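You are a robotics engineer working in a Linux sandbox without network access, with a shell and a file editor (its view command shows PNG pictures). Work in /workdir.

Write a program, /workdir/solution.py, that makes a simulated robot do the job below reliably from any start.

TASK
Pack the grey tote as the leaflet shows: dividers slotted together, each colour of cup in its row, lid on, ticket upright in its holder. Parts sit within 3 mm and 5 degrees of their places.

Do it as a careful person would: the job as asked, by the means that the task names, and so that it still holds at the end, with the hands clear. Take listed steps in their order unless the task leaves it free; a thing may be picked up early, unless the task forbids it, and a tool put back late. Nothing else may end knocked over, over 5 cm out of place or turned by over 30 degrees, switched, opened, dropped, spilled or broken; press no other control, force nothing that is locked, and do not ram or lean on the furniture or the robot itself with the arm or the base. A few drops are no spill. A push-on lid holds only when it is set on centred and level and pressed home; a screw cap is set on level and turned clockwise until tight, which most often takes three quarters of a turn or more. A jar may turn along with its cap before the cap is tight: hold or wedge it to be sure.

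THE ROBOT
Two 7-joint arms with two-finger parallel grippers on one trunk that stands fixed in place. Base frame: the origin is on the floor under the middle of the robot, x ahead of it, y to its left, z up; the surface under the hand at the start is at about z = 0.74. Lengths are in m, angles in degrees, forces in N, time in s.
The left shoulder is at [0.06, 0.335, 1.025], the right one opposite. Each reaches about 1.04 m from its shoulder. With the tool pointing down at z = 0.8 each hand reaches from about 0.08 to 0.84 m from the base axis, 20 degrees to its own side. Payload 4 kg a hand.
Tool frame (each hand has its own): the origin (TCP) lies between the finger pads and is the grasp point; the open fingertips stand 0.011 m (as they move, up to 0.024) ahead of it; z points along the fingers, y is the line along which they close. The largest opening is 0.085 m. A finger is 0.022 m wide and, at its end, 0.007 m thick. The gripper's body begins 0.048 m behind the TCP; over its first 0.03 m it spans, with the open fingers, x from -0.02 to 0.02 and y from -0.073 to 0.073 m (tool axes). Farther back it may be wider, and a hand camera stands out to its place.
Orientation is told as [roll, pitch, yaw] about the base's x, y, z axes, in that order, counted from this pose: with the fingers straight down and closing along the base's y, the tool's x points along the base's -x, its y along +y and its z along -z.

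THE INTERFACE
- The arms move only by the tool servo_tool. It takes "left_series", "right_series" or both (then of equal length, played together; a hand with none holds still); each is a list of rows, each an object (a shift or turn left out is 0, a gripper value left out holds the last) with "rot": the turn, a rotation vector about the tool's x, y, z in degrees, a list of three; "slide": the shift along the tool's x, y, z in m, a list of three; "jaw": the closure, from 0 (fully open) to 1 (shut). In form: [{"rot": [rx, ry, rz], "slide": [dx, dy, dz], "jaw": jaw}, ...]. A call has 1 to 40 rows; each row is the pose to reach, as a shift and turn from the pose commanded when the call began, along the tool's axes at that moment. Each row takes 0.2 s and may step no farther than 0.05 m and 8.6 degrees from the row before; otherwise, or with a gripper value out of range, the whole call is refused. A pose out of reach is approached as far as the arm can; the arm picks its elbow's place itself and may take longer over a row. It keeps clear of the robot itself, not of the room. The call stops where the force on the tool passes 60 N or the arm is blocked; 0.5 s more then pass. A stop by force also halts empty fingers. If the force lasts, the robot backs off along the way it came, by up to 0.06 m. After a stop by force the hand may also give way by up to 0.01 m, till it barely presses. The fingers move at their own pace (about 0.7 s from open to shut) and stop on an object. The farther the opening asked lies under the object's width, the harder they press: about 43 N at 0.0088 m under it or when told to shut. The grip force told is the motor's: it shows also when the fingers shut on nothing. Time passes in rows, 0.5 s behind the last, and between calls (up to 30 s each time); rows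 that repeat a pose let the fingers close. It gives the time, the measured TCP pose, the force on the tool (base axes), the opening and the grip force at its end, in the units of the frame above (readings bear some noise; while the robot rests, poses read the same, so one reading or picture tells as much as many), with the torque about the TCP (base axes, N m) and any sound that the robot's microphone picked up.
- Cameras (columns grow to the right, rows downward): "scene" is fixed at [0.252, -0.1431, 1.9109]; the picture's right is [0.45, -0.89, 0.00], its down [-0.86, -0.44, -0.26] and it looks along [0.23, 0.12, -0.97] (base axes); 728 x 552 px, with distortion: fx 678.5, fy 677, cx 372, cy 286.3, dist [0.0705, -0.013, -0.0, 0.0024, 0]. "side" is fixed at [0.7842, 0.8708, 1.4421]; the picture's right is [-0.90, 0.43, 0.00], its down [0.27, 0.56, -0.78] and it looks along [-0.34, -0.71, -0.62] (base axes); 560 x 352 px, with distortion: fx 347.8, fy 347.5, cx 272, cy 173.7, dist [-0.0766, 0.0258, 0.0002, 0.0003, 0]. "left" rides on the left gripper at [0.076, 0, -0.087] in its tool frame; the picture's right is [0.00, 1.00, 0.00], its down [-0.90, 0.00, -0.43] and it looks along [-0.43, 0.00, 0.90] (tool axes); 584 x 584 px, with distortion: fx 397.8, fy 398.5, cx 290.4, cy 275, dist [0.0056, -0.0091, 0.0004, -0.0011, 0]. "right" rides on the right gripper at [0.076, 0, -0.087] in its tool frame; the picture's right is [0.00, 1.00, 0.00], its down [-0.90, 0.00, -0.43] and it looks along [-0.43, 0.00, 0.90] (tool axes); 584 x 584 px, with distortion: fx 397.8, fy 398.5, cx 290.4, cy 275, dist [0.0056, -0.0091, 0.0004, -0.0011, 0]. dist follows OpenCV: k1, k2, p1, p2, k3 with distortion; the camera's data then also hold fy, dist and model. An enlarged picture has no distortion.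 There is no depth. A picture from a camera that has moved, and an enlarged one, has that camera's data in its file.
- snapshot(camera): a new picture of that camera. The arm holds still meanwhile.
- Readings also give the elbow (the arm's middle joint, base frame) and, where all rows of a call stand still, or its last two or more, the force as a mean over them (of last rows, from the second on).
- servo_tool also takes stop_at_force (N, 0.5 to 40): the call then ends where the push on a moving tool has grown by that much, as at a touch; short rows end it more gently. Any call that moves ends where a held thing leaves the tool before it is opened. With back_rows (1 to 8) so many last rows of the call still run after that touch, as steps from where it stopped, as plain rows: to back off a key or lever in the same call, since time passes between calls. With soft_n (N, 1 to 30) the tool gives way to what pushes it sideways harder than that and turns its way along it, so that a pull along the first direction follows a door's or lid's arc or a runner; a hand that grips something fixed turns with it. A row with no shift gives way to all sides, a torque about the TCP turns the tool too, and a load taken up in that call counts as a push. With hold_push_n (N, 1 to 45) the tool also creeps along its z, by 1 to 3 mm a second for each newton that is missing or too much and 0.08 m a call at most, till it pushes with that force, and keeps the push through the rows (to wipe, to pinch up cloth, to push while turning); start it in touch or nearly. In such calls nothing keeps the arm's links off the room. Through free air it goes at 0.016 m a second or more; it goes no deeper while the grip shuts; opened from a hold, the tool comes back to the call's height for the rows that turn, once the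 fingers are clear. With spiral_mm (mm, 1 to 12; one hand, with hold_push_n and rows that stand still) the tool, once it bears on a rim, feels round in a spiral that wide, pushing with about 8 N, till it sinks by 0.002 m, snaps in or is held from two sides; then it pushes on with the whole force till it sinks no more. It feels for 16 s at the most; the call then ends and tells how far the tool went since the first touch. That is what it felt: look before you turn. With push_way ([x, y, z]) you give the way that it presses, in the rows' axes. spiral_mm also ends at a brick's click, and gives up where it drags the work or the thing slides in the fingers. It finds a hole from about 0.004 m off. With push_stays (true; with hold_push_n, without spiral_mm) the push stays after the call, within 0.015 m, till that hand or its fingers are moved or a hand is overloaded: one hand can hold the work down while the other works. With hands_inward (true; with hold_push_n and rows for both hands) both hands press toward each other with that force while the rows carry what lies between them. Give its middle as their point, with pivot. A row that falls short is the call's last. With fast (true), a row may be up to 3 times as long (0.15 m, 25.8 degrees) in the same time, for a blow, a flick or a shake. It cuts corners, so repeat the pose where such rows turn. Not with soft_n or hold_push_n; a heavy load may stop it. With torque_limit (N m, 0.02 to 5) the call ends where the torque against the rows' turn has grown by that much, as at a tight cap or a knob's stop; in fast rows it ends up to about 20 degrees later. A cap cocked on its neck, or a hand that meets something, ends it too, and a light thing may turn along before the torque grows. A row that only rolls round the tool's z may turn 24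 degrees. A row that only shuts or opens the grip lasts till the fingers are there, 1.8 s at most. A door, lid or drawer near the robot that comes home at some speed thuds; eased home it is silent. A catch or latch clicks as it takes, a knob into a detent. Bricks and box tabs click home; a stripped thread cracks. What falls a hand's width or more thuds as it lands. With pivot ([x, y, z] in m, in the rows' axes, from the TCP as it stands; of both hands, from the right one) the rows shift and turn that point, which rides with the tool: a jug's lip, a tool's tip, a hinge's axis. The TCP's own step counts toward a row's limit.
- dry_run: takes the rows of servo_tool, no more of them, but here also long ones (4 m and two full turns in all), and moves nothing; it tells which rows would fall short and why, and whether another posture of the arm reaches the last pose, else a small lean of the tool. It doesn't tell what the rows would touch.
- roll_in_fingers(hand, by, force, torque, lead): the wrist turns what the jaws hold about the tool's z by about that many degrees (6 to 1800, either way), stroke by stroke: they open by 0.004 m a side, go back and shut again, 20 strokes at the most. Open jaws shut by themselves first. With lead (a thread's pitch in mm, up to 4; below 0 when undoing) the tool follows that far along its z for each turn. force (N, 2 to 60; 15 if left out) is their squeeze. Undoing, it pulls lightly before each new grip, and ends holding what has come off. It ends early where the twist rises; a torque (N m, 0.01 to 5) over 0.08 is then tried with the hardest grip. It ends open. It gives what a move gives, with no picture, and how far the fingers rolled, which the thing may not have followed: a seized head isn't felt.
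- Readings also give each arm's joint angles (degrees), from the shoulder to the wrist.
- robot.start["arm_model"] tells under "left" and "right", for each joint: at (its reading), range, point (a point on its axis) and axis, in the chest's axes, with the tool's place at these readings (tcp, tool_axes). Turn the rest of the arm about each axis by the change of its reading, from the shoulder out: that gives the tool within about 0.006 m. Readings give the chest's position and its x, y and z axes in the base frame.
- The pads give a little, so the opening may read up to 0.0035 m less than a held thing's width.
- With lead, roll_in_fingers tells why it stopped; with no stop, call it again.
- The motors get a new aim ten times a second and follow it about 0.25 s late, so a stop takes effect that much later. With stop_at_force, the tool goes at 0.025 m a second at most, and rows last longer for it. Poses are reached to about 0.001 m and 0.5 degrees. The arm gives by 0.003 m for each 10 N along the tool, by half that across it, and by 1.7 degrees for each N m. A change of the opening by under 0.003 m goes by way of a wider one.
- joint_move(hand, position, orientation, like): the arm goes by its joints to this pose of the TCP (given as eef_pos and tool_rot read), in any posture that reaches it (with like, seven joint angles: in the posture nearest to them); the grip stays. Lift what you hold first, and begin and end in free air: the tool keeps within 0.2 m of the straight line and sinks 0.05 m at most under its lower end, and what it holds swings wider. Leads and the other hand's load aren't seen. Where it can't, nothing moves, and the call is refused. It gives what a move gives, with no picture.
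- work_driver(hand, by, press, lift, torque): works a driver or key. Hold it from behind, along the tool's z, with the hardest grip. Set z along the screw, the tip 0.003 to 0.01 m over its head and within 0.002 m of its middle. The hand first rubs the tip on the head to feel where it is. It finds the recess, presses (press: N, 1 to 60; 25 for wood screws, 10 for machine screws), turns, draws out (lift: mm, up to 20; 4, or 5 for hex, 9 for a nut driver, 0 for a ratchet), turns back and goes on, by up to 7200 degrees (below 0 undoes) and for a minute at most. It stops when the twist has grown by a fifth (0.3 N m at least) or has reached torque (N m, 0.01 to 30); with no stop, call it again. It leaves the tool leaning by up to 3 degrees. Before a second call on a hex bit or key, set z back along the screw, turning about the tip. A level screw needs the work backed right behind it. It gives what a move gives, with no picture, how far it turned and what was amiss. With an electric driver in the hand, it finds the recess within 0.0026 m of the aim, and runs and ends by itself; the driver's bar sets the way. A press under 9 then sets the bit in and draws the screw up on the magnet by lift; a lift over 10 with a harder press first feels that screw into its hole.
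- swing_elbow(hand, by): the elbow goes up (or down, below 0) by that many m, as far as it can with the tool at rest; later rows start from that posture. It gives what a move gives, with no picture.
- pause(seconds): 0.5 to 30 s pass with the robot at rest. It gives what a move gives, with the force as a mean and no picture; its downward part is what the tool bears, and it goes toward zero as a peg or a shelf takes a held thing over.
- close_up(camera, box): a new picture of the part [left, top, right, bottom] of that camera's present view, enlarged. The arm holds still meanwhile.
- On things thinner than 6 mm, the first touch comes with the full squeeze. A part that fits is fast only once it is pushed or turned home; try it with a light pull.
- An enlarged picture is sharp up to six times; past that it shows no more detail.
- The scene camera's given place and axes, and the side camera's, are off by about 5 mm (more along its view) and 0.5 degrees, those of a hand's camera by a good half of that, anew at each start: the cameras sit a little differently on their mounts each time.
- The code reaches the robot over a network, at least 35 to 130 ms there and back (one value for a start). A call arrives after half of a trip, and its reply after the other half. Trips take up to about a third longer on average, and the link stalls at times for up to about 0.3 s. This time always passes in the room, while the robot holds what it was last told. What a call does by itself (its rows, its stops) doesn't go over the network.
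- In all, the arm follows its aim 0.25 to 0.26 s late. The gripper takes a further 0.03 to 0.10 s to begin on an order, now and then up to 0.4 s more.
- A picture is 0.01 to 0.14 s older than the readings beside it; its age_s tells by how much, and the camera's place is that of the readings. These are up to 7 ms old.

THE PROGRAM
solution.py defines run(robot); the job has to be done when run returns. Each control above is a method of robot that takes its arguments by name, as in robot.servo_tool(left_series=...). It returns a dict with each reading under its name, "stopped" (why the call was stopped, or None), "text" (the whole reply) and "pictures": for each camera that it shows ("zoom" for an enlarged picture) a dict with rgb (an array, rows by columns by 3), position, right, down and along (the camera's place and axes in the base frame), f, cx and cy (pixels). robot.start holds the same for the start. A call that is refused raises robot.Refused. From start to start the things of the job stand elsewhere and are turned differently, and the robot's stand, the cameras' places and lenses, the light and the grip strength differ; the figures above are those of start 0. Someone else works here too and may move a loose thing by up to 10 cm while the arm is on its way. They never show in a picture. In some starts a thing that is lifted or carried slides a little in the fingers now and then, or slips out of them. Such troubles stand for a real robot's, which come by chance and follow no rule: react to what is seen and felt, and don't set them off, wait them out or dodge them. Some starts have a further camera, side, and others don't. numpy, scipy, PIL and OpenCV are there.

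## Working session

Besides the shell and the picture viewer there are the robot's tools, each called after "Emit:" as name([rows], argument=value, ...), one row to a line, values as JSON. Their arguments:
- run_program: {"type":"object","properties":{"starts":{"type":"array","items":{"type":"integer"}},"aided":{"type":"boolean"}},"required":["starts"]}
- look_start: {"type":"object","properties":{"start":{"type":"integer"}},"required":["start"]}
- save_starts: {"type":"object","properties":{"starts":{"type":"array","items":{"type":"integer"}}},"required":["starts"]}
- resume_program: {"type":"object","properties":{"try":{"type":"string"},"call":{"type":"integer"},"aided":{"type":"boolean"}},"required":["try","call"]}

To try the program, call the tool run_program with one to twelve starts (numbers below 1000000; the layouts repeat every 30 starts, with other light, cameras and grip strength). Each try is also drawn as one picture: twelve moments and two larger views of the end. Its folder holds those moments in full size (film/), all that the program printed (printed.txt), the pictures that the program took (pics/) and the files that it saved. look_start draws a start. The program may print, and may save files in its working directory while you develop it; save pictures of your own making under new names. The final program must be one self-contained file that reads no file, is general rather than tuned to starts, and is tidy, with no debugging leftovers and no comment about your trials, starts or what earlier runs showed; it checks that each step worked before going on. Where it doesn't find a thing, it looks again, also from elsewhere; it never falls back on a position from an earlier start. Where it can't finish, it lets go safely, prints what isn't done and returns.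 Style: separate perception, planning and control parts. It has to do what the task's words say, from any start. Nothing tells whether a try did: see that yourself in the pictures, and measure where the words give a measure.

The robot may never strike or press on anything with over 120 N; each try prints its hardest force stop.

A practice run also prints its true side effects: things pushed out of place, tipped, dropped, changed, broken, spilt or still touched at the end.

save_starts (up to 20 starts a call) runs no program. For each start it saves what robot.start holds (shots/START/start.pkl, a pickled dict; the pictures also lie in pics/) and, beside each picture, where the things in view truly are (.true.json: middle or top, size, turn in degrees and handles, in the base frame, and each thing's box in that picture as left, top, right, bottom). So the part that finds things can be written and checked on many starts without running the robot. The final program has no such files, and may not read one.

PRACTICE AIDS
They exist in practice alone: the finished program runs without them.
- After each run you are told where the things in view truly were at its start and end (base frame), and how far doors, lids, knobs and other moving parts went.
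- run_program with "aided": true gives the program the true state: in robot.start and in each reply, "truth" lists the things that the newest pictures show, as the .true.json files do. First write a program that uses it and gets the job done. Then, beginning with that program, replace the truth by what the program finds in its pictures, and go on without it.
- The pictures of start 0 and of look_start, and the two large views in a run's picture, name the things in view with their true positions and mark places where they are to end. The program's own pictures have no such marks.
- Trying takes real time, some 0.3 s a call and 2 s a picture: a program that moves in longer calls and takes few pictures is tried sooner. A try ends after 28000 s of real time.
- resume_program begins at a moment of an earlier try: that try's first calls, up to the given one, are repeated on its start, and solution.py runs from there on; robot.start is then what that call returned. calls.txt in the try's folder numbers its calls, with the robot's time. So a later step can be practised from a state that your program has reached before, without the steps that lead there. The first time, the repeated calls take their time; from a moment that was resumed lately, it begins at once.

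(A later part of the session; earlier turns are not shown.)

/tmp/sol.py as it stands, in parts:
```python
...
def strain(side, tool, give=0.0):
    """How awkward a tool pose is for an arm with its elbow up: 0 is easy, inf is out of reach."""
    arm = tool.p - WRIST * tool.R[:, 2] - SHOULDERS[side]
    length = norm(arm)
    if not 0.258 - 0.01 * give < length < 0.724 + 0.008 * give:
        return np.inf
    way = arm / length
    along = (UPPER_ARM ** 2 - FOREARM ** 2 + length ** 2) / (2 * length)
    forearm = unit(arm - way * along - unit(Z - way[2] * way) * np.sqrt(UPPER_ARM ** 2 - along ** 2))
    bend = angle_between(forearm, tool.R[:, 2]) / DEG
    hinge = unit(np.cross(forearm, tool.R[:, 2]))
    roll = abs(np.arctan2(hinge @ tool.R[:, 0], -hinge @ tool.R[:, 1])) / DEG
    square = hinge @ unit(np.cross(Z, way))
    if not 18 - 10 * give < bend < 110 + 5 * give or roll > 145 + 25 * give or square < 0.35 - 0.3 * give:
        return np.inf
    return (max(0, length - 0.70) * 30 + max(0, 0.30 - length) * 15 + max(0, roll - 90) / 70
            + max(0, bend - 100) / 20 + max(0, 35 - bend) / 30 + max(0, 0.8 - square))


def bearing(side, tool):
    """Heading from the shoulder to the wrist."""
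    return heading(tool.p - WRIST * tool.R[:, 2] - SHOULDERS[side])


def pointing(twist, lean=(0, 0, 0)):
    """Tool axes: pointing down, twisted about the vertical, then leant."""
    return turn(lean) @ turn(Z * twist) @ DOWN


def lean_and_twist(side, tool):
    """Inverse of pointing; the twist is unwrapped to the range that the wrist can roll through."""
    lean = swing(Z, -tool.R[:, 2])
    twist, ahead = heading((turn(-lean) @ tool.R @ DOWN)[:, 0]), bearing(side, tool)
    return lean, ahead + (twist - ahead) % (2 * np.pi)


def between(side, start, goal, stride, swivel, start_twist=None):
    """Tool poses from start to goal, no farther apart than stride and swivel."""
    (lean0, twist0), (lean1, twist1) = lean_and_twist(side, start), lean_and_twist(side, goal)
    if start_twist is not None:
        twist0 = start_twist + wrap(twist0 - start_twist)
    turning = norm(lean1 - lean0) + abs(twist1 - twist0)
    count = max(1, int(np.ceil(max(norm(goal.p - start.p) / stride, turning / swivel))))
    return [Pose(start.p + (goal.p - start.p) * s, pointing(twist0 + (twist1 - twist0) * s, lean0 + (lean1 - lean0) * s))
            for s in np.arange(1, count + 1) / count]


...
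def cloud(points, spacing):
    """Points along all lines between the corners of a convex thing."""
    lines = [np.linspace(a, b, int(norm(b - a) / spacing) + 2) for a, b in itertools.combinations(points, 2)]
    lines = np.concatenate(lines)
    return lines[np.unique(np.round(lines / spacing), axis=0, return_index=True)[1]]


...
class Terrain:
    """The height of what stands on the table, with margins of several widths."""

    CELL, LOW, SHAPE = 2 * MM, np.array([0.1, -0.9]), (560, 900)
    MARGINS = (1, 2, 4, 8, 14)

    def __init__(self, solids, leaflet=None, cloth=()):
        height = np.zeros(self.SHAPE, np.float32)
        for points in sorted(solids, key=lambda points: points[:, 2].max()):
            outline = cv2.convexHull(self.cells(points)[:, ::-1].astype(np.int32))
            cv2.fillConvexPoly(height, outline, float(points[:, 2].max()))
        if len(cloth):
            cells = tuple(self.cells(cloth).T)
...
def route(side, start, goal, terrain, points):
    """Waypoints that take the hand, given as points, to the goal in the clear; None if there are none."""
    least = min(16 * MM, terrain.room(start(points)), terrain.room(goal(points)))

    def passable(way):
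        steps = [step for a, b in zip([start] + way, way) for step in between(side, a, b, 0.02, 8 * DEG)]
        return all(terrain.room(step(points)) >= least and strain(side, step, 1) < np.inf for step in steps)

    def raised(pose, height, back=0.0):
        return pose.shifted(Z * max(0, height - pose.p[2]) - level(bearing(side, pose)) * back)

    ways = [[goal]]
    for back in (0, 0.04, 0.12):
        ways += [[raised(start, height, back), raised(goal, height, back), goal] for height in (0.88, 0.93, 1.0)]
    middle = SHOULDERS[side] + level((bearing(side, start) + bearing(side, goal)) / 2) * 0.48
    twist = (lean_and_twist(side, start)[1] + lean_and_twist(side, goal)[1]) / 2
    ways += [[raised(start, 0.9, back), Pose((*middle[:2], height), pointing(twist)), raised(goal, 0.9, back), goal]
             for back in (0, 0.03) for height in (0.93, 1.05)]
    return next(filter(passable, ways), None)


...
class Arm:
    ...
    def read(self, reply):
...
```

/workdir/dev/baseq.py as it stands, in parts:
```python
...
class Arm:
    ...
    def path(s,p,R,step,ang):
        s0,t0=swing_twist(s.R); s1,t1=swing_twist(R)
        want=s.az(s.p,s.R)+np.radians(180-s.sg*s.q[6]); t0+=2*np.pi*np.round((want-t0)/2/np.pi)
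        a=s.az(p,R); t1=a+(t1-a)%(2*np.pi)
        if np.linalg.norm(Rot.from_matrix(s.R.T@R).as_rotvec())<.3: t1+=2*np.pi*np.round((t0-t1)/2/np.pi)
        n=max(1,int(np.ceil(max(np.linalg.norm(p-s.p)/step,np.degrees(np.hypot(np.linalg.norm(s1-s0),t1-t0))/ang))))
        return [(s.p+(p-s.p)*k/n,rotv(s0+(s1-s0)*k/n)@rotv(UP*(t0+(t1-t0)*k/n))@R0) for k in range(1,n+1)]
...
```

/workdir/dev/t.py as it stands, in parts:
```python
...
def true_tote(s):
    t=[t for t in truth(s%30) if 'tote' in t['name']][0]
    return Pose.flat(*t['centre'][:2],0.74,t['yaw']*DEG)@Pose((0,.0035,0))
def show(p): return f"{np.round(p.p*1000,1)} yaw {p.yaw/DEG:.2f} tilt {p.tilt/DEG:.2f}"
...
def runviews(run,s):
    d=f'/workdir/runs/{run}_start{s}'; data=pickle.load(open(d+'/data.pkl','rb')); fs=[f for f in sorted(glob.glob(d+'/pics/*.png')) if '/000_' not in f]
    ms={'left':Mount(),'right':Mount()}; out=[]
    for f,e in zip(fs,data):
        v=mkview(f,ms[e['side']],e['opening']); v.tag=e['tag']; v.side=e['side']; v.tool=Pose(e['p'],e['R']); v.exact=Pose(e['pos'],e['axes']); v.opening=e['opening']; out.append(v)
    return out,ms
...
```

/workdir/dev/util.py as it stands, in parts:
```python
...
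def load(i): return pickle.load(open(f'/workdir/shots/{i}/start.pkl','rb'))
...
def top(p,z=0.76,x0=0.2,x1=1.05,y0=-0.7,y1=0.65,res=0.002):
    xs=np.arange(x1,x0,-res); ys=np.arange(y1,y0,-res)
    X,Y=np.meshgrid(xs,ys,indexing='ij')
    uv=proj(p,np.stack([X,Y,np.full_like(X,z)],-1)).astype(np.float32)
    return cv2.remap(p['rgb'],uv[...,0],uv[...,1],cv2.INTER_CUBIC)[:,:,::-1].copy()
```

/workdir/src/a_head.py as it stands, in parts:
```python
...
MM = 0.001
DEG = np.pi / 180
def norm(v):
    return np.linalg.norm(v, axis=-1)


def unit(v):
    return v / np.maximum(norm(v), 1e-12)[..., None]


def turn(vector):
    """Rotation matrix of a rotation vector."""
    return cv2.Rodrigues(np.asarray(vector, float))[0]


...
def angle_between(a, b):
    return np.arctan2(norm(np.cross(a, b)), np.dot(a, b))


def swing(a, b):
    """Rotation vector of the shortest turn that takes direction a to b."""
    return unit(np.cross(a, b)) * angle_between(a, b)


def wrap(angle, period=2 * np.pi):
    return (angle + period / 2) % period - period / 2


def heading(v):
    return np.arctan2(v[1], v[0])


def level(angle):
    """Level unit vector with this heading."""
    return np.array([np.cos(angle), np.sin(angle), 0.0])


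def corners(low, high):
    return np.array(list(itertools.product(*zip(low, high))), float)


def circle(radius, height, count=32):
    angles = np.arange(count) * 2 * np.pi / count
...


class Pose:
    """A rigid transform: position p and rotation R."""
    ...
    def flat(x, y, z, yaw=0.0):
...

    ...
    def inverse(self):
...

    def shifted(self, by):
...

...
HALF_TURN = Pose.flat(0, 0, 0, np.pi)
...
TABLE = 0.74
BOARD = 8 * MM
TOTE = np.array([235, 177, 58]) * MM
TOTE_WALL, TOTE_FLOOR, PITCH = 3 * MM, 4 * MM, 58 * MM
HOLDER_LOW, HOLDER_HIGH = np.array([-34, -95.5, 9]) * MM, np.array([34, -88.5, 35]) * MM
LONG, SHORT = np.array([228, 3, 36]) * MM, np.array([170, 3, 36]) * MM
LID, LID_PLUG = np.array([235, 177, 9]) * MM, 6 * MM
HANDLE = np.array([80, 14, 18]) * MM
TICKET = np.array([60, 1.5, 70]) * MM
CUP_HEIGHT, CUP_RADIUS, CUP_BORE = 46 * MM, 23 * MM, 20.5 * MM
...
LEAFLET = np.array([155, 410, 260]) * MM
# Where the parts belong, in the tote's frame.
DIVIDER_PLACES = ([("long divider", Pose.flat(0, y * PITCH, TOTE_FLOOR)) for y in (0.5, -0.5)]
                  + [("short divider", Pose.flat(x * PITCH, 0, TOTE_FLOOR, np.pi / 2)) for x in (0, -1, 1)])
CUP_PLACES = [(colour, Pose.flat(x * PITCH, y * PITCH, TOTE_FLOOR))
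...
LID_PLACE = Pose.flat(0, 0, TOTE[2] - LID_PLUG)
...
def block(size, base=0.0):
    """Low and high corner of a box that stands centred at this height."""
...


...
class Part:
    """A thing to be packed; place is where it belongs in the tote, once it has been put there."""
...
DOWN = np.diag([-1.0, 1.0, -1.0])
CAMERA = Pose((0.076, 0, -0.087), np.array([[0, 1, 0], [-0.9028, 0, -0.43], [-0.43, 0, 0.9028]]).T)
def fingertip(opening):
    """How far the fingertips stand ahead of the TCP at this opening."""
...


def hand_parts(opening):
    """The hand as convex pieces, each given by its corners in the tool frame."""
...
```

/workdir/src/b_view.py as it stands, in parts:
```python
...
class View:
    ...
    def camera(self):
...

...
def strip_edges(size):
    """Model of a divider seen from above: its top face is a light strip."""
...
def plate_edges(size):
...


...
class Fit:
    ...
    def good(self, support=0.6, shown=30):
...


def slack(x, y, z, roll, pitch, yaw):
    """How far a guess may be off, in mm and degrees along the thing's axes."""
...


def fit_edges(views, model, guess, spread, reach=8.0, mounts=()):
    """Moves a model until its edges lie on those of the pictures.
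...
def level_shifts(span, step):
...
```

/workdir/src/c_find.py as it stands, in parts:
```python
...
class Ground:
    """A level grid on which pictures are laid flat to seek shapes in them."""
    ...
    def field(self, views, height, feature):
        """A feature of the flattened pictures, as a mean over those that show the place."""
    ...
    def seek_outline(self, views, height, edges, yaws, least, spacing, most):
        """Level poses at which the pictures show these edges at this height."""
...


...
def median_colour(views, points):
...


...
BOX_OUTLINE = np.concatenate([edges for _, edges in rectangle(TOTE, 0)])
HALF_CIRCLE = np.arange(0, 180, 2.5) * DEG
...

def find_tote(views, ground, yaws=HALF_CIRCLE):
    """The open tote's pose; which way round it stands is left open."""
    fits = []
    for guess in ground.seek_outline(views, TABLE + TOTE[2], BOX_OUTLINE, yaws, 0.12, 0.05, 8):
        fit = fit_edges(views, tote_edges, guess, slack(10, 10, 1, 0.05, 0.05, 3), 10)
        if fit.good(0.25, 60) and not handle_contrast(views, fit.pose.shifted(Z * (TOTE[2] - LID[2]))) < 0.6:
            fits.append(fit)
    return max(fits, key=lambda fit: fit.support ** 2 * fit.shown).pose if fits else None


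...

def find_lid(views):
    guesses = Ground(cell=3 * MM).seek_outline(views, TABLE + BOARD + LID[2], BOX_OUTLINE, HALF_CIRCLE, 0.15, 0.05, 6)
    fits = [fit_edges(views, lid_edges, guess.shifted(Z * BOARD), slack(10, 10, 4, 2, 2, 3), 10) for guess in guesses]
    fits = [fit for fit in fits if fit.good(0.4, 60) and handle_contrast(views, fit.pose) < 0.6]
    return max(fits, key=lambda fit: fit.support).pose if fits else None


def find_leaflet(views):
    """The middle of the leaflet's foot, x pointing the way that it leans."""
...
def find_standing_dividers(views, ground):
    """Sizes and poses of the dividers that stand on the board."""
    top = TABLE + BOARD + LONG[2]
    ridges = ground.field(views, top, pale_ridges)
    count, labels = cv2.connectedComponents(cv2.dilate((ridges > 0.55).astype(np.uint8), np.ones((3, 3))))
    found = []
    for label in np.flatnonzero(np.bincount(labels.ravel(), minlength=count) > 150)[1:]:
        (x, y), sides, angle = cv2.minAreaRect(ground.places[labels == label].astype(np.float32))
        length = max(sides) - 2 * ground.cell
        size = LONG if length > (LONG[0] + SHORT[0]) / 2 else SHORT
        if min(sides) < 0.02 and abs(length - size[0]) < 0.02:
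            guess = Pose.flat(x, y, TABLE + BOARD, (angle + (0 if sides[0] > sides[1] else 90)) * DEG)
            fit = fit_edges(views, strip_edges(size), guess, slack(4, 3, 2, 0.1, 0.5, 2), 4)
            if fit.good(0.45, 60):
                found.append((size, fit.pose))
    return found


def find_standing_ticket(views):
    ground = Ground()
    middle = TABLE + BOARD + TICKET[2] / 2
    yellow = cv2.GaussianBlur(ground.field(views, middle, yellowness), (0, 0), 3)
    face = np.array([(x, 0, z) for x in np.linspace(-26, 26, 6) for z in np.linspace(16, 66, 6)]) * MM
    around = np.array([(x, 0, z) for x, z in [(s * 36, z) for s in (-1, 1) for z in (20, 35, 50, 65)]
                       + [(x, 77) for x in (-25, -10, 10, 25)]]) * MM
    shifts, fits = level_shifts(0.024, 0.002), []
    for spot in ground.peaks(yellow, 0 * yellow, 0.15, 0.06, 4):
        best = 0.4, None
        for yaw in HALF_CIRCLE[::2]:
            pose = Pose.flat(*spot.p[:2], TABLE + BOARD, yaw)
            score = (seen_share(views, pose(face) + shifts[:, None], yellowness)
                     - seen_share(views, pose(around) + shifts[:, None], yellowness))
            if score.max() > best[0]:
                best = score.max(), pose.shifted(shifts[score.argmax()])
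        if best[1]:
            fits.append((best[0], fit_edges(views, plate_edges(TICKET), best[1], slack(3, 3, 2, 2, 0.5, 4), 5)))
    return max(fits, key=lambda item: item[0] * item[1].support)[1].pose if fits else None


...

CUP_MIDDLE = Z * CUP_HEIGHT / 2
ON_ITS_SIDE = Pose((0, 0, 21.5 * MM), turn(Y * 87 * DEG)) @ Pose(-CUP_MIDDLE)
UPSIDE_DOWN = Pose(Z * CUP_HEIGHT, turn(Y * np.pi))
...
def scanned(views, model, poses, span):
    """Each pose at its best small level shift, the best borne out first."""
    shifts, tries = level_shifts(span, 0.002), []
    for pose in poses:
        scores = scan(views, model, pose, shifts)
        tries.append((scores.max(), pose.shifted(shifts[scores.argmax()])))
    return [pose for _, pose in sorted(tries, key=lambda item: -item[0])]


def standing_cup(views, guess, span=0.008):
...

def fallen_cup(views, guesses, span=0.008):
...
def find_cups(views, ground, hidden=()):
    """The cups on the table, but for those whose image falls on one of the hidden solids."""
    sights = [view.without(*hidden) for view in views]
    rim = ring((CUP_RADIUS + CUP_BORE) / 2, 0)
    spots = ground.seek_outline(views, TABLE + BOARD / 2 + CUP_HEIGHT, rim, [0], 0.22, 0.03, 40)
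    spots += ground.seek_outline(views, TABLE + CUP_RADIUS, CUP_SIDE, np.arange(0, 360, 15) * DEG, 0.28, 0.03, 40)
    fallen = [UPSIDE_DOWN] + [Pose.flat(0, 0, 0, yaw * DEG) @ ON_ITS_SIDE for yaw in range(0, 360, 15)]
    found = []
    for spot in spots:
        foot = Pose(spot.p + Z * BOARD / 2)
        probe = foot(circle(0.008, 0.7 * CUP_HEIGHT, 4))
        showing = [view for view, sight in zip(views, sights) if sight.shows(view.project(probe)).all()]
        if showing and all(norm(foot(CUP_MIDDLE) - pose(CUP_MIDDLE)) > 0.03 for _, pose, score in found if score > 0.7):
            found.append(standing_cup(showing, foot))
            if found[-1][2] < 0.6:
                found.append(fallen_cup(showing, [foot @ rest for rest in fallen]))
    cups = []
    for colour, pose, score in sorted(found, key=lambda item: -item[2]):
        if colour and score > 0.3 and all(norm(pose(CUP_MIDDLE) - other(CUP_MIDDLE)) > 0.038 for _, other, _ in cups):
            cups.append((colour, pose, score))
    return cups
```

View /workdir/v/a.png

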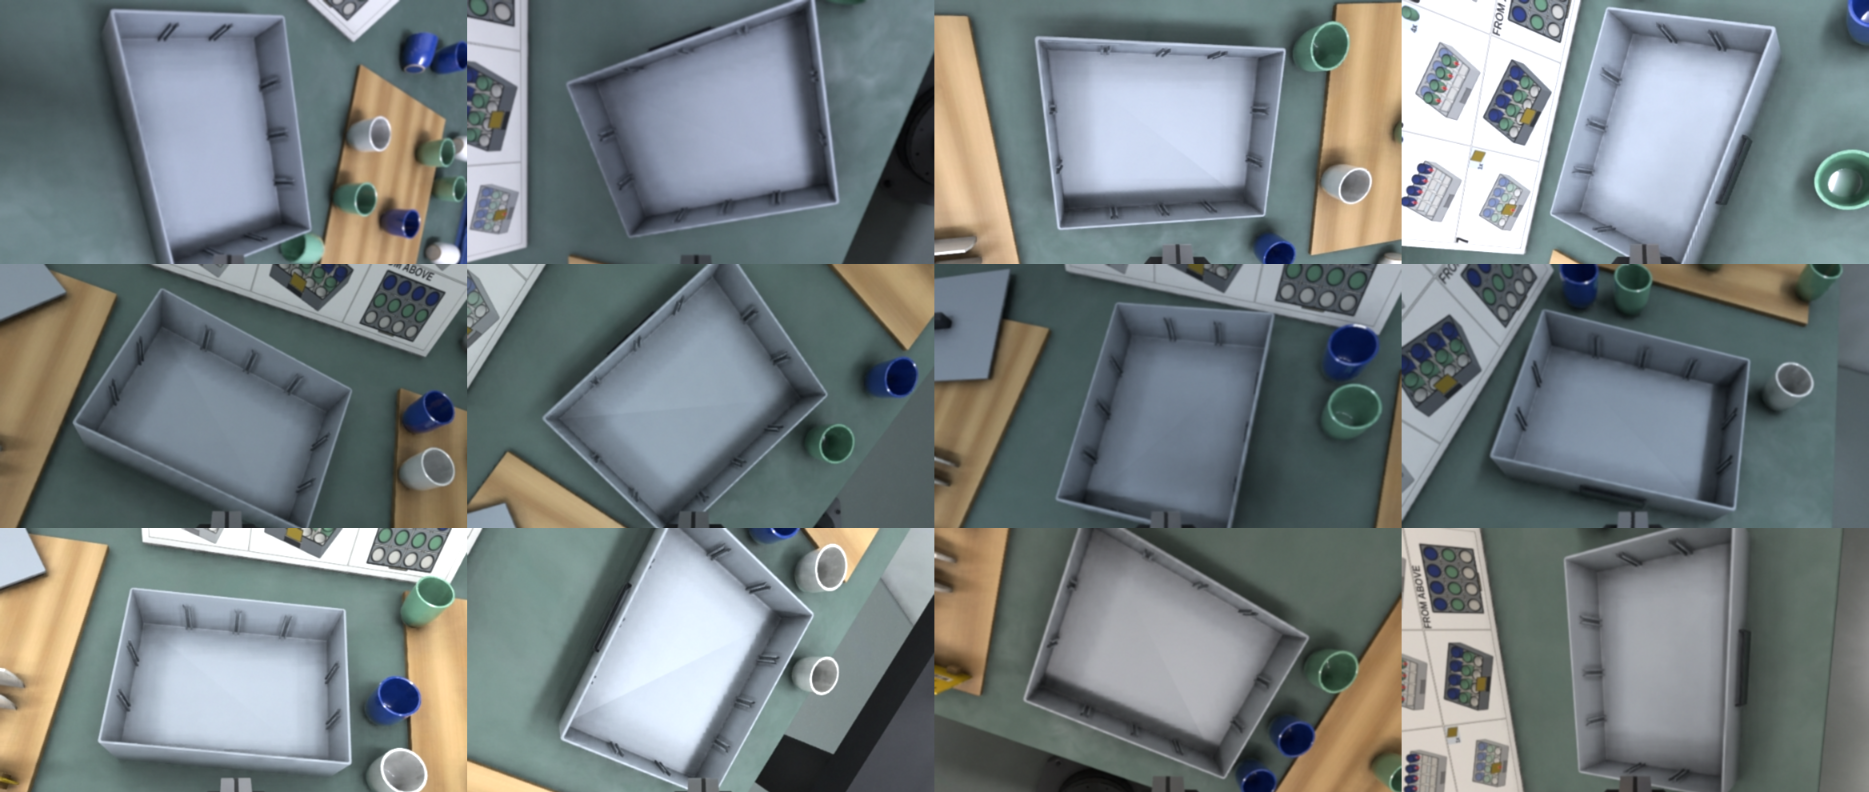

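```bash
cd /workdir && python3 - <<'E'
p='src/c_find.py'; s=open(p).read()
i=s.index('def find_tote'); j=s.index('def find_lid')
s=s[:i]+'''def find_tote(views, ground, lid=None, yaws=HALF_CIRCLE):
    """The open tote's pose; which way round it stands is left open."""
    guesses = ground.seek_outline(views, TABLE + TOTE[2], BOX_OUTLINE, yaws, 0.12, 0.05, 6)
    fits = [fit_edges(views, tote_edges, guess, slack(10, 10, 0.3, 0.05, 0.05, 3), 10) for guess in guesses
            if lid is None or norm((guess.p - lid.p)[:2]) > 0.15]
    fits = [fit for fit in fits if fit.good(0.35, 50)]
    return max(fits, key=lambda fit: fit.support ** 2 * fit.shown).pose if fits else None


def holder_darkness(views, tote):
    """How dark the place of the ticket holder is against what lies beside it; None if unseen."""
    ratios = []
    for view in views:
        if tote.local(view.camera.p)[1] < HOLDER_LOW[1] - 0.03:
            middle, beside = (
                median_colour([view], tote([(x, y * MM, HOLDER_HIGH[2]) for x in xs for y in (-92, -93, -94)])).mean()
                for xs in (np.linspace(-0.025, 0.025, 8), (-0.06, -0.05, -0.042, 0.042, 0.05, 0.06)))
            ratios.append(middle / beside)
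    return np.nanmedian(ratios) if np.isfinite(ratios).any() else None


'''+s[j:]
s=s.replace('''    return max(fits, key=lambda fit: fit.support).pose if fits else None


def find_leaflet''','''    return Part("lid", max(fits, key=lambda fit: fit.support).pose) if fits else None


def find_leaflet''')
s=s.replace('''    """Sizes and poses of the dividers that stand on the board."""\n''','''    """The dividers that stand on the board."""\n''')
s=s.replace('''        size = LONG if length > (LONG[0] + SHORT[0]) / 2 else SHORT
''','''        kind, size = ("long divider", LONG) if length > (LONG[0] + SHORT[0]) / 2 else ("short divider", SHORT)
''').replace("found.append((size, fit.pose))","found.append(Part(kind, fit.pose))")
s=s.replace('''    return max(fits, key=lambda item: item[0] * item[1].support)[1].pose if fits else None''','''    return Part("ticket", max(fits, key=lambda item: item[0] * item[1].support)[1].pose) if fits else None''')
s=s.replace('''def find_standing_ticket(views):
    ground = Ground()
''','''def find_standing_ticket(views, ground):
''')
s=s.replace('''    shifts, tries = level_shifts(span, 0.002), []
    for pose in poses:
''','''    nearest = min(norm(view.camera.p - poses[0].p) for view in views)
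    shifts, tries = level_shifts(span, np.clip(nearest / 200, MM, 2 * MM)), []
    for pose in poses:
''')
s=s.replace('''        if colour and score > 0.3 and all(norm(pose(CUP_MIDDLE) - other(CUP_MIDDLE)) > 0.038 for _, other, _ in cups):
            cups.append((colour, pose, score))
    return cups
''','''        if colour and score > SURE and all(norm(pose(CUP_MIDDLE) - cup.middle) > 0.038 for cup in cups):
            cups.append(Part("cup", pose, colour))
    return cups


# ------------------------------------------------------------- the table top


def woodiness(rgb):
    return np.clip(((rgb[..., 0] - rgb[..., 2]) / (rgb.sum(-1) + 30) - 0.03) / 0.04, 0, 1)


def blueness(rgb):
    return np.clip(((rgb[..., 2] - rgb[..., :2].max(-1)) / (rgb.sum(-1) + 30) - 0.08) / 0.04, 0, 1)


def disc(radius, cell):
    return cv2.getStructuringElement(cv2.MORPH_ELLIPSE, (2 * round(radius / cell) + 1,) * 2)


def find_cloth(views):
    """Places that are covered by blue cloth."""
    ground = Ground()
    blue = (ground.field(views, TABLE + 0.02, blueness) > 0.4).astype(np.uint8)
    wide = cv2.morphologyEx(blue, cv2.MORPH_OPEN, disc(0.04, ground.cell))
    return ground.places[cv2.dilate(wide, disc(0.015, ground.cell)) > 0]


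def find_flats(views, things):
    """Spots, among these points of things on the table, that lie wholly on a board or wholly off it."""
    ground = Ground(cell=5 * MM)
    wood, seen = (ground.field(views, TABLE + BOARD / 2, feature) for feature in (woodiness, lambda rgb: 1))
    among = np.zeros(ground.shape, np.uint8)
    cells = np.round((things[:, :2] - ground.origin) / ground.cell).astype(np.int32)
    cv2.fillConvexPoly(among, cv2.convexHull(cells[:, ::-1].copy()), 1)
    flats = []
    for height, even in ((TABLE + BOARD, wood > 0.7), (TABLE, wood < 0.2)):
        inside = cv2.erode(among * even * (seen > 0), disc(0.035, ground.cell)) > 0
        flats += [np.append(place, height) for place in ground.places[::6, ::6][inside[::6, ::6]]]
    return flats


# ------------------------------------------------------- measuring close by

MODELS = {"long divider": strip_edges(LONG), "short divider": strip_edges(SHORT),
          "lid": lid_edges, "ticket": plate_edges(TICKET)}
SLACKS = {"long divider": slack(4, 3, 0.7, 0.1, 0.2, 2), "short divider": slack(4, 3, 0.7, 0.1, 0.2, 2),
          "lid": slack(5, 5, 3, 1.5, 1.5, 2), "ticket": slack(4, 3, 1, 1, 0.3, 4)}
RIGID = slack(*[0.01] * 6)


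def remeasure(part, views):
    """The part's pose from close views, the last of which must bear it out; None if it is not there."""
    if part.kind == "cup":
        if part.upright:
            colour, pose, score = standing_cup(views, part.pose, 0.012)
        else:
            turned = [Pose(part.middle, turn(Z * angle * DEG)) @ Pose(-part.middle) @ part.pose for angle in (0, -12, 12)]
            colour, pose, score = fallen_cup(views, turned, 0.012)
        model = cup_rim_edges if part.upright else cup_edges
        if score < SURE or colour != part.colour:
            return None
    else:
        model = MODELS[part.kind]
        fit = fit_edges(views, model, scanned(views[:1], model, [part.pose], 0.006)[0], SLACKS[part.kind], 5)
        if not fit.good(0.45):
            return None
        pose = fit.pose
    last = fit_edges(views[-1:], model, pose, slack(0.7, 0.7, 0.5, 0.2, 0.2, 0.3), 3)
    return pose if last.shown < 15 or last.support > 0.35 else None


def track_tote(views, tote, covered):
    """The tote's pose if it stands about where it stood, else None; covered tells that its lid is on."""
    model, frame = (lid_edges, LID_PLACE) if covered else (tote_edges, Pose())
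    fit = fit_edges(views, model, tote @ frame, slack(1.5, 1.5, 0.3, 0.03, 0.03, 0.7), 9)
    return Pose.flat(*fit.pose.p[:2], TABLE, fit.pose.yaw) if fit.good(0.55, 12) else None


def held_cup(view, expected):
    """The pose of a cup that hangs on the fingers; None if there is none."""
    fit = fit_edges([view], cup_edges, expected, slack(2, 1, 3, 1.5, 1.5, 0.01), 12)
    return fit.pose if fit.good(0.3) else None
''')
s=s.replace("CUP_MIDDLE = Z * CUP_HEIGHT / 2\n","SURE = 0.55\nCUP_MIDDLE = Z * CUP_HEIGHT / 2\n")
open(p,'w').write(s)
E
cat > src/e_plan.py <<'E'


# ================================================================= planning
# -------------------------------------------------------------------- reach

SHOULDERS = {"left": np.array([0.06, 0.335, 1.025]), "right": np.array([0.06, -0.335, 1.025])}
UPPER_ARM, FOREARM, WRIST = 0.421, 0.3143, 0.3095
CRUISE = TABLE + 0.09


def wrist(tool):
    return tool.p - WRIST * tool.R[:, 2]


def strain(side, tool, give=0.0):
    """How awkward a tool pose is for an arm with its elbow up: 0 is easy, inf is out of reach."""
    arm = wrist(tool) - SHOULDERS[side]
    length = norm(arm)
    if not 0.258 - 0.01 * give < length < 0.724 + 0.008 * give:
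        return np.inf
    way = arm / length
    along = (UPPER_ARM ** 2 - FOREARM ** 2 + length ** 2) / (2 * length)
    forearm = unit(arm - way * along - unit(Z - way[2] * way) * np.sqrt(UPPER_ARM ** 2 - along ** 2))
    x, y, z = forearm @ tool.R
    bend, roll = np.arccos(np.clip(z, -1, 1)) / DEG, abs(np.arctan2(y, x)) / DEG
    square = unit(tool.R @ (y, -x, 0)) @ unit(np.array([-way[1], way[0], 0]))
    if not 18 - 10 * give < bend < 110 + 5 * give or roll > 145 + 25 * give or square < 0.35 - 0.3 * give:
        return np.inf
    return (max(0, length - 0.70) * 30 + max(0, 0.30 - length) * 15 + max(0, roll - 90) / 70
            + max(0, bend - 100) / 20 + max(0, 35 - bend) / 30 + max(0, 0.8 - square))


def bearing(side, tool):
    """Heading from the shoulder to the wrist."""
    return heading(wrist(tool) - SHOULDERS[side])


def pointing(twist, lean=(0, 0, 0)):
    """Tool axes: pointing down, twisted about the vertical, then leant."""
    return turn(lean) @ turn(Z * twist) @ DOWN


def lean_and_twist(side, tool):
    """Inverse of pointing; the twist is unwrapped to the range that the wrist can roll through."""
    lean = swing(Z, -tool.R[:, 2])
    twist, ahead = heading((turn(-lean) @ tool.R @ DOWN)[:, 0]), bearing(side, tool)
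    return lean, ahead + (twist - ahead) % (2 * np.pi)


def between(side, start, goal, stride, swivel, start_twist=None):
    """Tool poses from start to goal, no farther apart than stride and swivel."""
    (lean0, twist0), (lean1, twist1) = lean_and_twist(side, start), lean_and_twist(side, goal)
    if start_twist is not None:
        twist0 = start_twist + wrap(twist0 - start_twist)
    turning = norm(lean1 - lean0) + abs(twist1 - twist0)
    count = max(1, int(np.ceil(max(norm(goal.p - start.p) / stride, turning / swivel))))
    return [Pose(start.p + (goal.p - start.p) * s, pointing(twist0 + (twist1 - twist0) * s, lean0 + (lean1 - lean0) * s))
            for s in np.arange(1, count + 1) / count]


PARKS = {"left": Pose((0.28, 0.58, 1.0), pointing(225 * DEG)), "right": Pose((0.36, -0.38, 0.98), pointing(170 * DEG))}

# ---------------------------------------------------------------- clearance


def cloud(points, spacing):
    """Points along all lines between the corners of a convex thing."""
    lines = [np.linspace(a, b, int(norm(b - a) / spacing) + 2) for a, b in itertools.combinations(points, 2)]
    lines = np.concatenate(lines)
    return lines[np.unique(np.round(lines / spacing), axis=0, return_index=True)[1]]


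@functools.lru_cache(maxsize=None)
def hand_clouds(opening):
    """Points of the fingers and of the rest of the hand."""
    parts = hand_parts(opening)
    return [np.concatenate([np.concatenate([part, cloud(part, spacing)]) for part in group])
            for group, spacing in ((parts[:4], 4 * MM), (parts[4:], 10 * MM))]


def bulk(opening, load=None):
    """Points of the hand and of the part that it holds, whose pose is in the tool frame."""
    held = [] if load is None else [points if len(points) > 8 else cloud(points, 0.015) for points in load.solids]
    return np.concatenate(hand_clouds(round(opening, 2)) + held)


class Terrain:
    """The height of what stands on the table, with margins of several widths.

    Room to the right of the last cup is not counted on, so the wrist stays left of border.
    """

    CELL, LOW, SHAPE = 2 * MM, np.array([0.1, -0.9]), (560, 900)
    MARGINS = (1, 2, 4, 8, 14)

    def __init__(self, solids, leaflet, cloth, border):
        height = np.zeros(self.SHAPE, np.float32)
        for points in sorted(solids, key=lambda points: points[:, 2].max()):
            outline = cv2.convexHull(self.cells(points)[:, ::-1].astype(np.int32))
            cv2.fillConvexPoly(height, outline, float(points[:, 2].max()))
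        if len(cloth):
            cells = tuple(self.cells(cloth).T)
            height[cells] = np.maximum(height[cells], TABLE + 0.045)
        if leaflet is not None:
            places = self.LOW + np.moveaxis(np.indices(self.SHAPE), 0, -1) * self.CELL
            local = (places - leaflet.p[:2]) @ leaflet.R[:2, :2]
            under = (local[..., 0] > -0.005) & (local[..., 0] < 0.2) & (np.abs(local[..., 1]) < LEAFLET[1] / 2 + 0.01)
            slope = TABLE + np.minimum((local[..., 0] + 0.012) / LEAFLET[0], 1.05) * LEAFLET[2]
            height = np.maximum(height, (slope * under).astype(np.float32))
        self.widened = [cv2.dilate(height, disc(margin, 1)) for margin in self.MARGINS]
        self.border = border

    def cells(self, points):
        return np.clip(np.round((points[:, :2] - self.LOW) / self.CELL).astype(int), 0, np.array(self.SHAPE) - 1)

    def room(self, points, floor=CRUISE - 0.01):
        """The widest margin that these points keep from all things; 0 if they touch one or the floor."""
        if points[:, 2].min() < floor:
            return 0.0
        cells, room = tuple(self.cells(points).T), 0.0
        for margin, height in zip(self.MARGINS, self.widened):
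            if (points[:, 2] - height[cells]).min() < margin * self.CELL * 0.6:
                break
            room = margin * self.CELL
        return room

    def strain(self, side, tool, give=0.0):
        return strain(side, tool, give) if wrist(tool)[1] > self.border - 0.02 * give else np.inf

    def crowding(self, tool, opening):
        """A cost for a hand that has little room down among the things; inf for none."""
        fingers, body = hand_clouds(opening)
        rooms = self.room(tool(fingers), TABLE + 4 * MM), self.room(tool(body), TABLE + BOARD + 0.01)
        return 2 * MM / rooms[0] + 4 * MM / rooms[1] if min(rooms) else np.inf

    def hover(self, tool, points):
        """The lowest pose straight over this one that is clear of all things."""
        tool = tool.shifted(Z * max(0, CRUISE - tool(points)[:, 2].min()))
        raised = (tool.shifted(Z * height) for height in np.arange(0, 0.08, 0.005))
        return next((pose for pose in raised if self.room(pose(points)) > 0.02), tool)


def route(side, start, goal, terrain, points):
    """Waypoints that take the hand, given as points, to the goal in the clear; None if there are none."""
    least = max(2 * MM, min(16 * MM, terrain.room(start(points)), terrain.room(goal(points))))

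    def passable(way):
        steps = (step for a, b in zip([start] + way, way) for step in between(side, a, b, 0.02, 8 * DEG))
        return all(terrain.strain(side, step, 1) < np.inf and terrain.room(step(points)) >= least for step in steps)

    def raised(pose, height, back=0.0):
        return pose.shifted(Z * max(0, height - pose.p[2]) - level(bearing(side, pose)) * back)

    ways = [[goal]]
    for back in (0, 0.04, 0.12):
        ways += [[raised(start, height, back), raised(goal, height, back), goal] for height in (0.89, 0.94, 1.0)]
    twist = (lean_and_twist(side, start)[1] + lean_and_twist(side, goal)[1]) / 2
    for ahead in ((bearing(side, start) + bearing(side, goal)) / 2, 0):
        middle = SHOULDERS[side] + level(ahead) * 0.48
        ways += [[raised(start, 0.9, back), Pose((*middle[:2], height), pointing(twist)), raised(goal, 0.9, back), goal]
                 for back in (0, 0.03) for height in (0.93, 1.05)]
    return next(filter(passable, ways), None)


# --------------------------------------------------------------- viewpoints

SIGHT = CAMERA.R @ unit(np.array([0, -0.22, 1]))


def viewpoints(side, now, target, distance, terrain, points, slant=(0, 0, 0), twists=None):
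    """Tool poses, the best first, from which the camera has the target in the free part of its picture.

    slant is the wished level offset of the camera per unit of height over the
    target; twists are the wished twists (the present one if left out).
    """
    wished, back = unit(Z + slant), unit((SHOULDERS[side] - target) * (1, 1, 0))
    present = lean_and_twist(side, now)[1]
    across = np.cross(Z, back)
    ways = [unit(wished + back * b + across * a) for b in (0, 0.2, 0.45, 0.8, 1.3, -0.25) for a in (0, -0.3, 0.3, 0.7)]
    options = []
    for way, roll in itertools.product(ways, np.arange(45, 316, 22.5) * DEG):
        angle = heading(-back) + roll
        axes = pointing(angle, swing(pointing(angle) @ SIGHT, -way))
        tool = Pose(target + way * distance - axes @ CAMERA.p, axes)
        turning = 0.2 * abs(angle - present) if twists is None else min(abs(wrap(angle - np.array(twists))))
        options.append((4 * angle_between(way, wished) + turning + terrain.strain(side, tool), tool))
    options.sort(key=lambda option: option[0])
    return (tool for cost, tool in options if cost < np.inf and terrain.room(tool(points)) >= 16 * MM)


# ---------------------------------------------------------------- the scene

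TOTE_WALLS = [corners(np.where(out > 0, TOTE / 2 - TOTE_WALL, -TOTE / 2) * (1, 1, 0),
                      np.where(out < 0, TOTE_WALL - TOTE / 2, TOTE * (0.5, 0.5, 1))) for out in (X, -X, Y, -Y)]
LEAFLET_WEDGE = np.array([(x, y, z) for x, z in ((0, 0), (1, 1), (1.2, 0)) for y in (-0.5, 0.5)]) * LEAFLET


@dataclass
class Scene:
    """What is known of the table."""
    tote: Pose = None
    leaflet: Pose = None
    loose: list = field(default_factory=list)
    packed: list = field(default_factory=list)
    cloth: np.ndarray = ()
    flats: list = ()
    border: float = -0.4

    @property
    def covered(self):
        return any(part.kind == "lid" for part in self.packed)

    def parts(self, name):
        return [part for part in self.loose if name in (part.name, part.kind)]

    def move_tote(self, pose):
        for part in self.packed:
            part.pose = pose @ self.tote.inverse() @ part.pose
        self.tote = pose

    def terrain(self, without=None):
        solids = [points for part in self.loose + self.packed if part is not without for points in part.solids]
        if self.tote is not None:
            solids += [self.tote(points) for points in TOTE_WALLS + [corners(HOLDER_LOW, HOLDER_HIGH)]]
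        if self.leaflet is None:
            solids.append(corners((0.7, -0.5, TABLE), (1.2, 0.5, TABLE + LEAFLET[2])))
        return Terrain(solids, self.leaflet, self.cloth, self.border)

    def large_things(self):
        """Solids whose images are not to be searched for cups."""
        things = [part.solids[0] for part in self.parts("lid")]
        things += [] if self.tote is None else [self.tote(corners(*block(TOTE)))]
        return things + ([] if self.leaflet is None else [self.leaflet(LEAFLET_WEDGE)])


# -------------------------------------------------------------------- grips


@dataclass(eq=False)
class Grip:
    """A way to hold a part: the tool's pose in the part's frame and the fingers' openings."""
    tool: Pose
    free: float
    hold: float
    reads: tuple
    cost: float
    sunk: float = 0.0


def tool_at(spot, behind, pitch, opening):
    """The tool pose, pitched about the closing line, that has the spot so far behind its fingertips."""
    axes = turn(Y * pitch) @ DOWN
    return Pose(spot - axes[:, 2] * (fingertip(opening) - behind), axes)


def signed(*angles):
    return sorted({sign * angle * DEG for angle in angles for sign in (-1, 1)}, key=abs)


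def edge_grips(top, width, depth, offsets, free, reads):
    """Grips from above on something upright, whose fingertips reach depth under its top."""
    return [Grip(tool_at(np.array([offset, 0, top - depth + 0.011 * abs(np.sin(pitch))]), 0, pitch, width),
                 free, max(0, width - 0.009), reads, 1.5 * abs(pitch) + 25 * abs(offset + 0.008 * np.sin(pitch)))
            for pitch in signed(0, 10, 20, 30, 38) for offset in np.array(offsets) * MM - 0.008 * np.sin(pitch)]


GRIPS = {
    "long divider": edge_grips(LONG[2], LONG[1], 0.024, (0, -25, 25), 0.012, (0.0015, 0.0045)),
    "short divider": edge_grips(SHORT[2], SHORT[1], 0.024, (0,), 0.012, (0.0015, 0.0045)),
    "lid": edge_grips(LID[2] + HANDLE[2], HANDLE[1], 0.0145, (0, -15, 15), 0.034, (0.011, 0.016)),
    "ticket": edge_grips(TICKET[2], TICKET[1], 0.016, (0,), 0.014, (0.0005, 0.003))}

# The cells leave no room for fingers beside a cup, so it goes in on fingers spread within it.
INNER_GRIPS = [Grip(tool_at(Z * 0.0365, 0.0165, pitch, 0), 0.0, 0.0167, (0.007, 0.0158), 3 * abs(pitch), 0.026)
               for pitch in signed(0, 8, 16)]
OUTER_GRIPS = [Grip(tool_at(Z * 0.03, 0.007, pitch, 0.044), 0.06, 0.038, (0.04, 0.048), 0.5)
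               for pitch in signed(0, 20, 33, 45, 57, 70, 87, 110, 135, 155)]


def stances(kind, pose):
    """The poses that a part of this kind cannot be told from."""
    count = 16 if kind == "cup" and abs(pose.R[2, 2]) > 0.9 else 2
    return [pose @ Pose.flat(0, 0, 0, 2 * np.pi * k / count) for k in range(count)]


# ---------------------------------------------------------------- transfers


@dataclass
class Transfer:
    """Which arm takes which part with which grip, and the stances in which it is taken and put."""
    cost: float
    side: str
    part: Part
    grip: Grip
    taken: Pose
    put: Pose


def easiest(side, poses, grip, terrain):
    """Cost and choice of the pose in which a part is easiest to get at with this grip."""
    options = []
    for pose in poses:
        tool = pose @ grip.tool
        cost = terrain.strain(side, tool.shifted(Z * 0.08))
        if cost < np.inf:
            options.append((max(cost, terrain.strain(side, tool)), pose))
    best = np.inf, None
    for cost, pose in sorted(options, key=lambda option: option[0]):
        if cost >= best[0] - 0.1:
            break
        best = min(best, (cost + terrain.crowding(pose @ grip.tool, grip.free), pose), key=lambda option: option[0])
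    return best


def plan_transfer(scene, parts, grips, places):
    """The cheapest transfer of one of the parts to one of the places; None if there is none."""
    around_places = scene.terrain(without=parts[0] if len(parts) == 1 else None)
    putting = functools.cache(lambda side, grip: easiest(side, places, grip, around_places))
    best = None
    for part in parts:
        terrain = scene.terrain(without=part)
        for side, grip in itertools.product(SHOULDERS, grips):
            cost, taken = easiest(side, stances(part.kind, part.pose), grip, terrain)
            limit = np.inf if best is None else best.cost
            if cost + grip.cost < limit and cost + grip.cost + putting(side, grip)[0] < limit:
                best = Transfer(cost + grip.cost + putting(side, grip)[0], side, part, grip, taken, putting(side, grip)[1])
    return best


def staging_spots(scene, place):
    """Free flat spots from which a standing cup can be taken to this place, the handiest first."""
    terrain = scene.terrain()
    ways = [(side, grip) for side, grip in itertools.product(SHOULDERS, INNER_GRIPS)
            if easiest(side, stances("cup", place), grip, terrain)[0] < np.inf]
    spots = []
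    for spot in scene.flats:
        if terrain.room(spot + circle(0.03, 0.02, 12), TABLE) >= 16 * MM:
            poses = stances("cup", Pose(spot))[::4]
            cost = min((grip.cost + terrain.strain(side, (pose @ grip.tool).shifted(Z * 0.08))
                        for side, grip in ways for pose in poses), default=np.inf)
            spots.append((cost + abs(spot[1] + 0.2), spot))
    chosen = []
    for cost, spot in sorted(spots, key=lambda item: item[0]):
        if cost < np.inf and len(chosen) < 10 and all(norm(spot - other) > 0.055 for other in chosen):
            chosen.append(spot)
    return chosen


def plan_staging(scene, cups, place):
    """A transfer that makes one of the cups easier to take to its place; None if there is none."""
    spots = staging_spots(scene, place)
    standing = [pose for spot in spots for pose in stances("cup", Pose(spot))[::2]]
    lying = [pose for spot in spots for yaw in (150, 180, 210)
             for pose in stances("cup", Pose.flat(*spot, yaw * DEG) @ ON_ITS_SIDE)]
    upright = [cup for cup in cups if cup.upright]
    return ((upright and plan_transfer(scene, upright, INNER_GRIPS, standing))
            or plan_transfer(scene, cups, OUTER_GRIPS, standing) or plan_transfer(scene, cups, OUTER_GRIPS, lying))
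E
cat > /tmp/t5.py <<'E'
import sys; sys.path.insert(0,'/workdir/dev')
from t import *
import importlib.util
rng=np.random.default_rng(0)
def old(side, tool, give=0.0):
    arm = tool.p - WRIST * tool.R[:, 2] - SHOULDERS[side]
    length = norm(arm)
    if not 0.258 - 0.01 * give < length < 0.724 + 0.008 * give:
        return np.inf
    way = arm / length
    along = (UPPER_ARM ** 2 - FOREARM ** 2 + length ** 2) / (2 * length)
    forearm = unit(arm - way * along - unit(Z - way[2] * way) * np.sqrt(UPPER_ARM ** 2 - along ** 2))
    bend = angle_between(forearm, tool.R[:, 2]) / DEG
    hinge = unit(np.cross(forearm, tool.R[:, 2]))
    roll = abs(np.arctan2(hinge @ tool.R[:, 0], -hinge @ tool.R[:, 1])) / DEG
    square = hinge @ unit(np.cross(Z, way))
    if not 18 - 10 * give < bend < 110 + 5 * give or roll > 145 + 25 * give or square < 0.35 - 0.3 * give:
        return np.inf
    return (max(0, length - 0.70) * 30 + max(0, 0.30 - length) * 15 + max(0, roll - 90) / 70
            + max(0, bend - 100) / 20 + max(0, 35 - bend) / 30 + max(0, 0.8 - square))
ts=[Pose((rng.uniform(.3,.9),rng.uniform(-.3,.5),.85),pointing(rng.uniform(0,7),rng.normal(0,.4,3)*[1,1,0])) for _ in range(500)]
t0=time.time(); a=np.array([strain('left',t) for t in ts]); print(time.time()-t0); b=np.array([old('left',t) for t in ts]); print(np.allclose(a,b),np.isfinite(a).sum())
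for s in (1,4,6,11,15,19):
    vs,ms=runviews('013',s); sv=[v for v in vs if v.tag=='survey']; cal=[v for v in vs if v.tag=='cal']
    lid=find_lid(sv); tote=find_tote(sv,Ground(cell=3*MM),lid.pose)
    f=fit_edges(cal+sv,tote_edges,tote,slack(6,6,0.3,.05,.05,2),12,list(ms.values())); tote=f.pose
    print(s,show(tote),true_tote(s).yaw/DEG,holder_darkness(cal+sv,tote),holder_darkness(cal+sv,tote@HALF_TURN))
E
python3 /tmp/t5.py
```

```text
0.05433773994445801
True 218
1 [584.8 -16.7 739.7] yaw 24.71 tilt 0.03 25.000000000000004 0.507283091545105 0.9875108599662781
4 [692.1 -12.6 739.3] yaw 85.06 tilt 0.04 -95.0 None 0.5443673729896545
6 [684.1 -43.7 739.3] yaw 79.01 tilt 0.04 79.0 None 1.0035860538482666
11 [706.2 -52.9 739.5] yaw 1.84 tilt 0.01 -178.0 1.0442993640899658 0.4835447371006012
15 [531.3 -17.  739.6] yaw 93.16 tilt 0.01 93.0 0.777204155921936 1.0173963Traceback (most recent call last):
  File "/tmp/t5.py", line 26, in <module>
    f=fit_edges(cal+sv,tote_edges,tote,slack(6,6,0.3,.05,.05,2),12,list(ms.values())); tote=f.pose
  File "/tmp/sol.py", line 454, in fit_edges
    matches = [match_edges(view, pose, model, span) for view in views]
               ~~~~~~~~~~~^^^^^^^^^^^^^^^^^^^^^^^^^
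  File "/tmp/sol.py", line 411, in match_edges
    points, pixels, normals, bright = place_edges(view, pose, model)
                                      ~~~~~~~~~~~^^^^^^^^^^^^^^^^^^^
  File "/tmp/sol.py", line 397, in place_edges
    edges = model(view, pose)
  File "/tmp/sol.py", line 349, in tote_edges
    eye = pose.local(view.camera.p)
          ^^^^^^^^^^
AttributeError: 'NoneType' object has no attribute 'local'
```

```bash
cd /workdir && cat > /tmp/t5.py <<'E'
import sys; sys.path.insert(0,'/workdir/dev')
from t import *
vs,ms=runviews('013',19); sv=[v for v in vs if v.tag=='survey']; cal=[v for v in vs if v.tag=='cal']
lid=find_lid(sv); print(show(lid.pose))
for g in Ground(cell=3*MM).seek_outline(sv, TABLE + TOTE[2], BOX_OUTLINE, HALF_CIRCLE, 0.12, 0.05, 6):
    f=fit_edges(sv, tote_edges, g, slack(10, 10, .3, 0.05, 0.05, 3), 10)
    each=[fit_edges([v], tote_edges, g, slack(10, 10, 3, 0.05, 0.05, 3), 10) for v in sv]
    print(show(f.pose),round(f.support,2),f.shown,[(round(float(e.support),2),int(e.shown)) for e in each if e.shown])
E
python3 /tmp/t5.py
```

```text
[779.8 419.4 750.7] yaw 93.44 tilt 1.23
[657.2  90.  740. ] yaw 88.82 tilt 0.01 0.33 348 [(1.0, 13), (1.0, 197), (1.0, 7), (1.0, 58), (1.0, 61)]
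[762.9 406.8 740. ] yaw 93.62 tilt 0.00 0.44 219 [(0.86, 139), (1.0, 37), (0.5, 22), (0.81, 27)]
[731.1 449.4 740. ] yaw 3.49 tilt 0.00 0.37 273 [(0.42, 165), (0.49, 90), (0.0, 10), (0.57, 7)]
[ 728.7 -292.1  740. ] yaw -0.12 tilt 0.00 0.35 209 [(0.24, 49), (0.6, 102), (0.29, 56), (1.0, 1)]
[663.8 416.3 739.8] yaw 93.54 tilt 0.00 0.33 330 [(0.35, 147), (0.48, 134), (0.38, 50)]
[982.9 193.  740. ] yaw 93.17 tilt 0.00 0.52 46 [(0.76, 17), (0.45, 29)]
```

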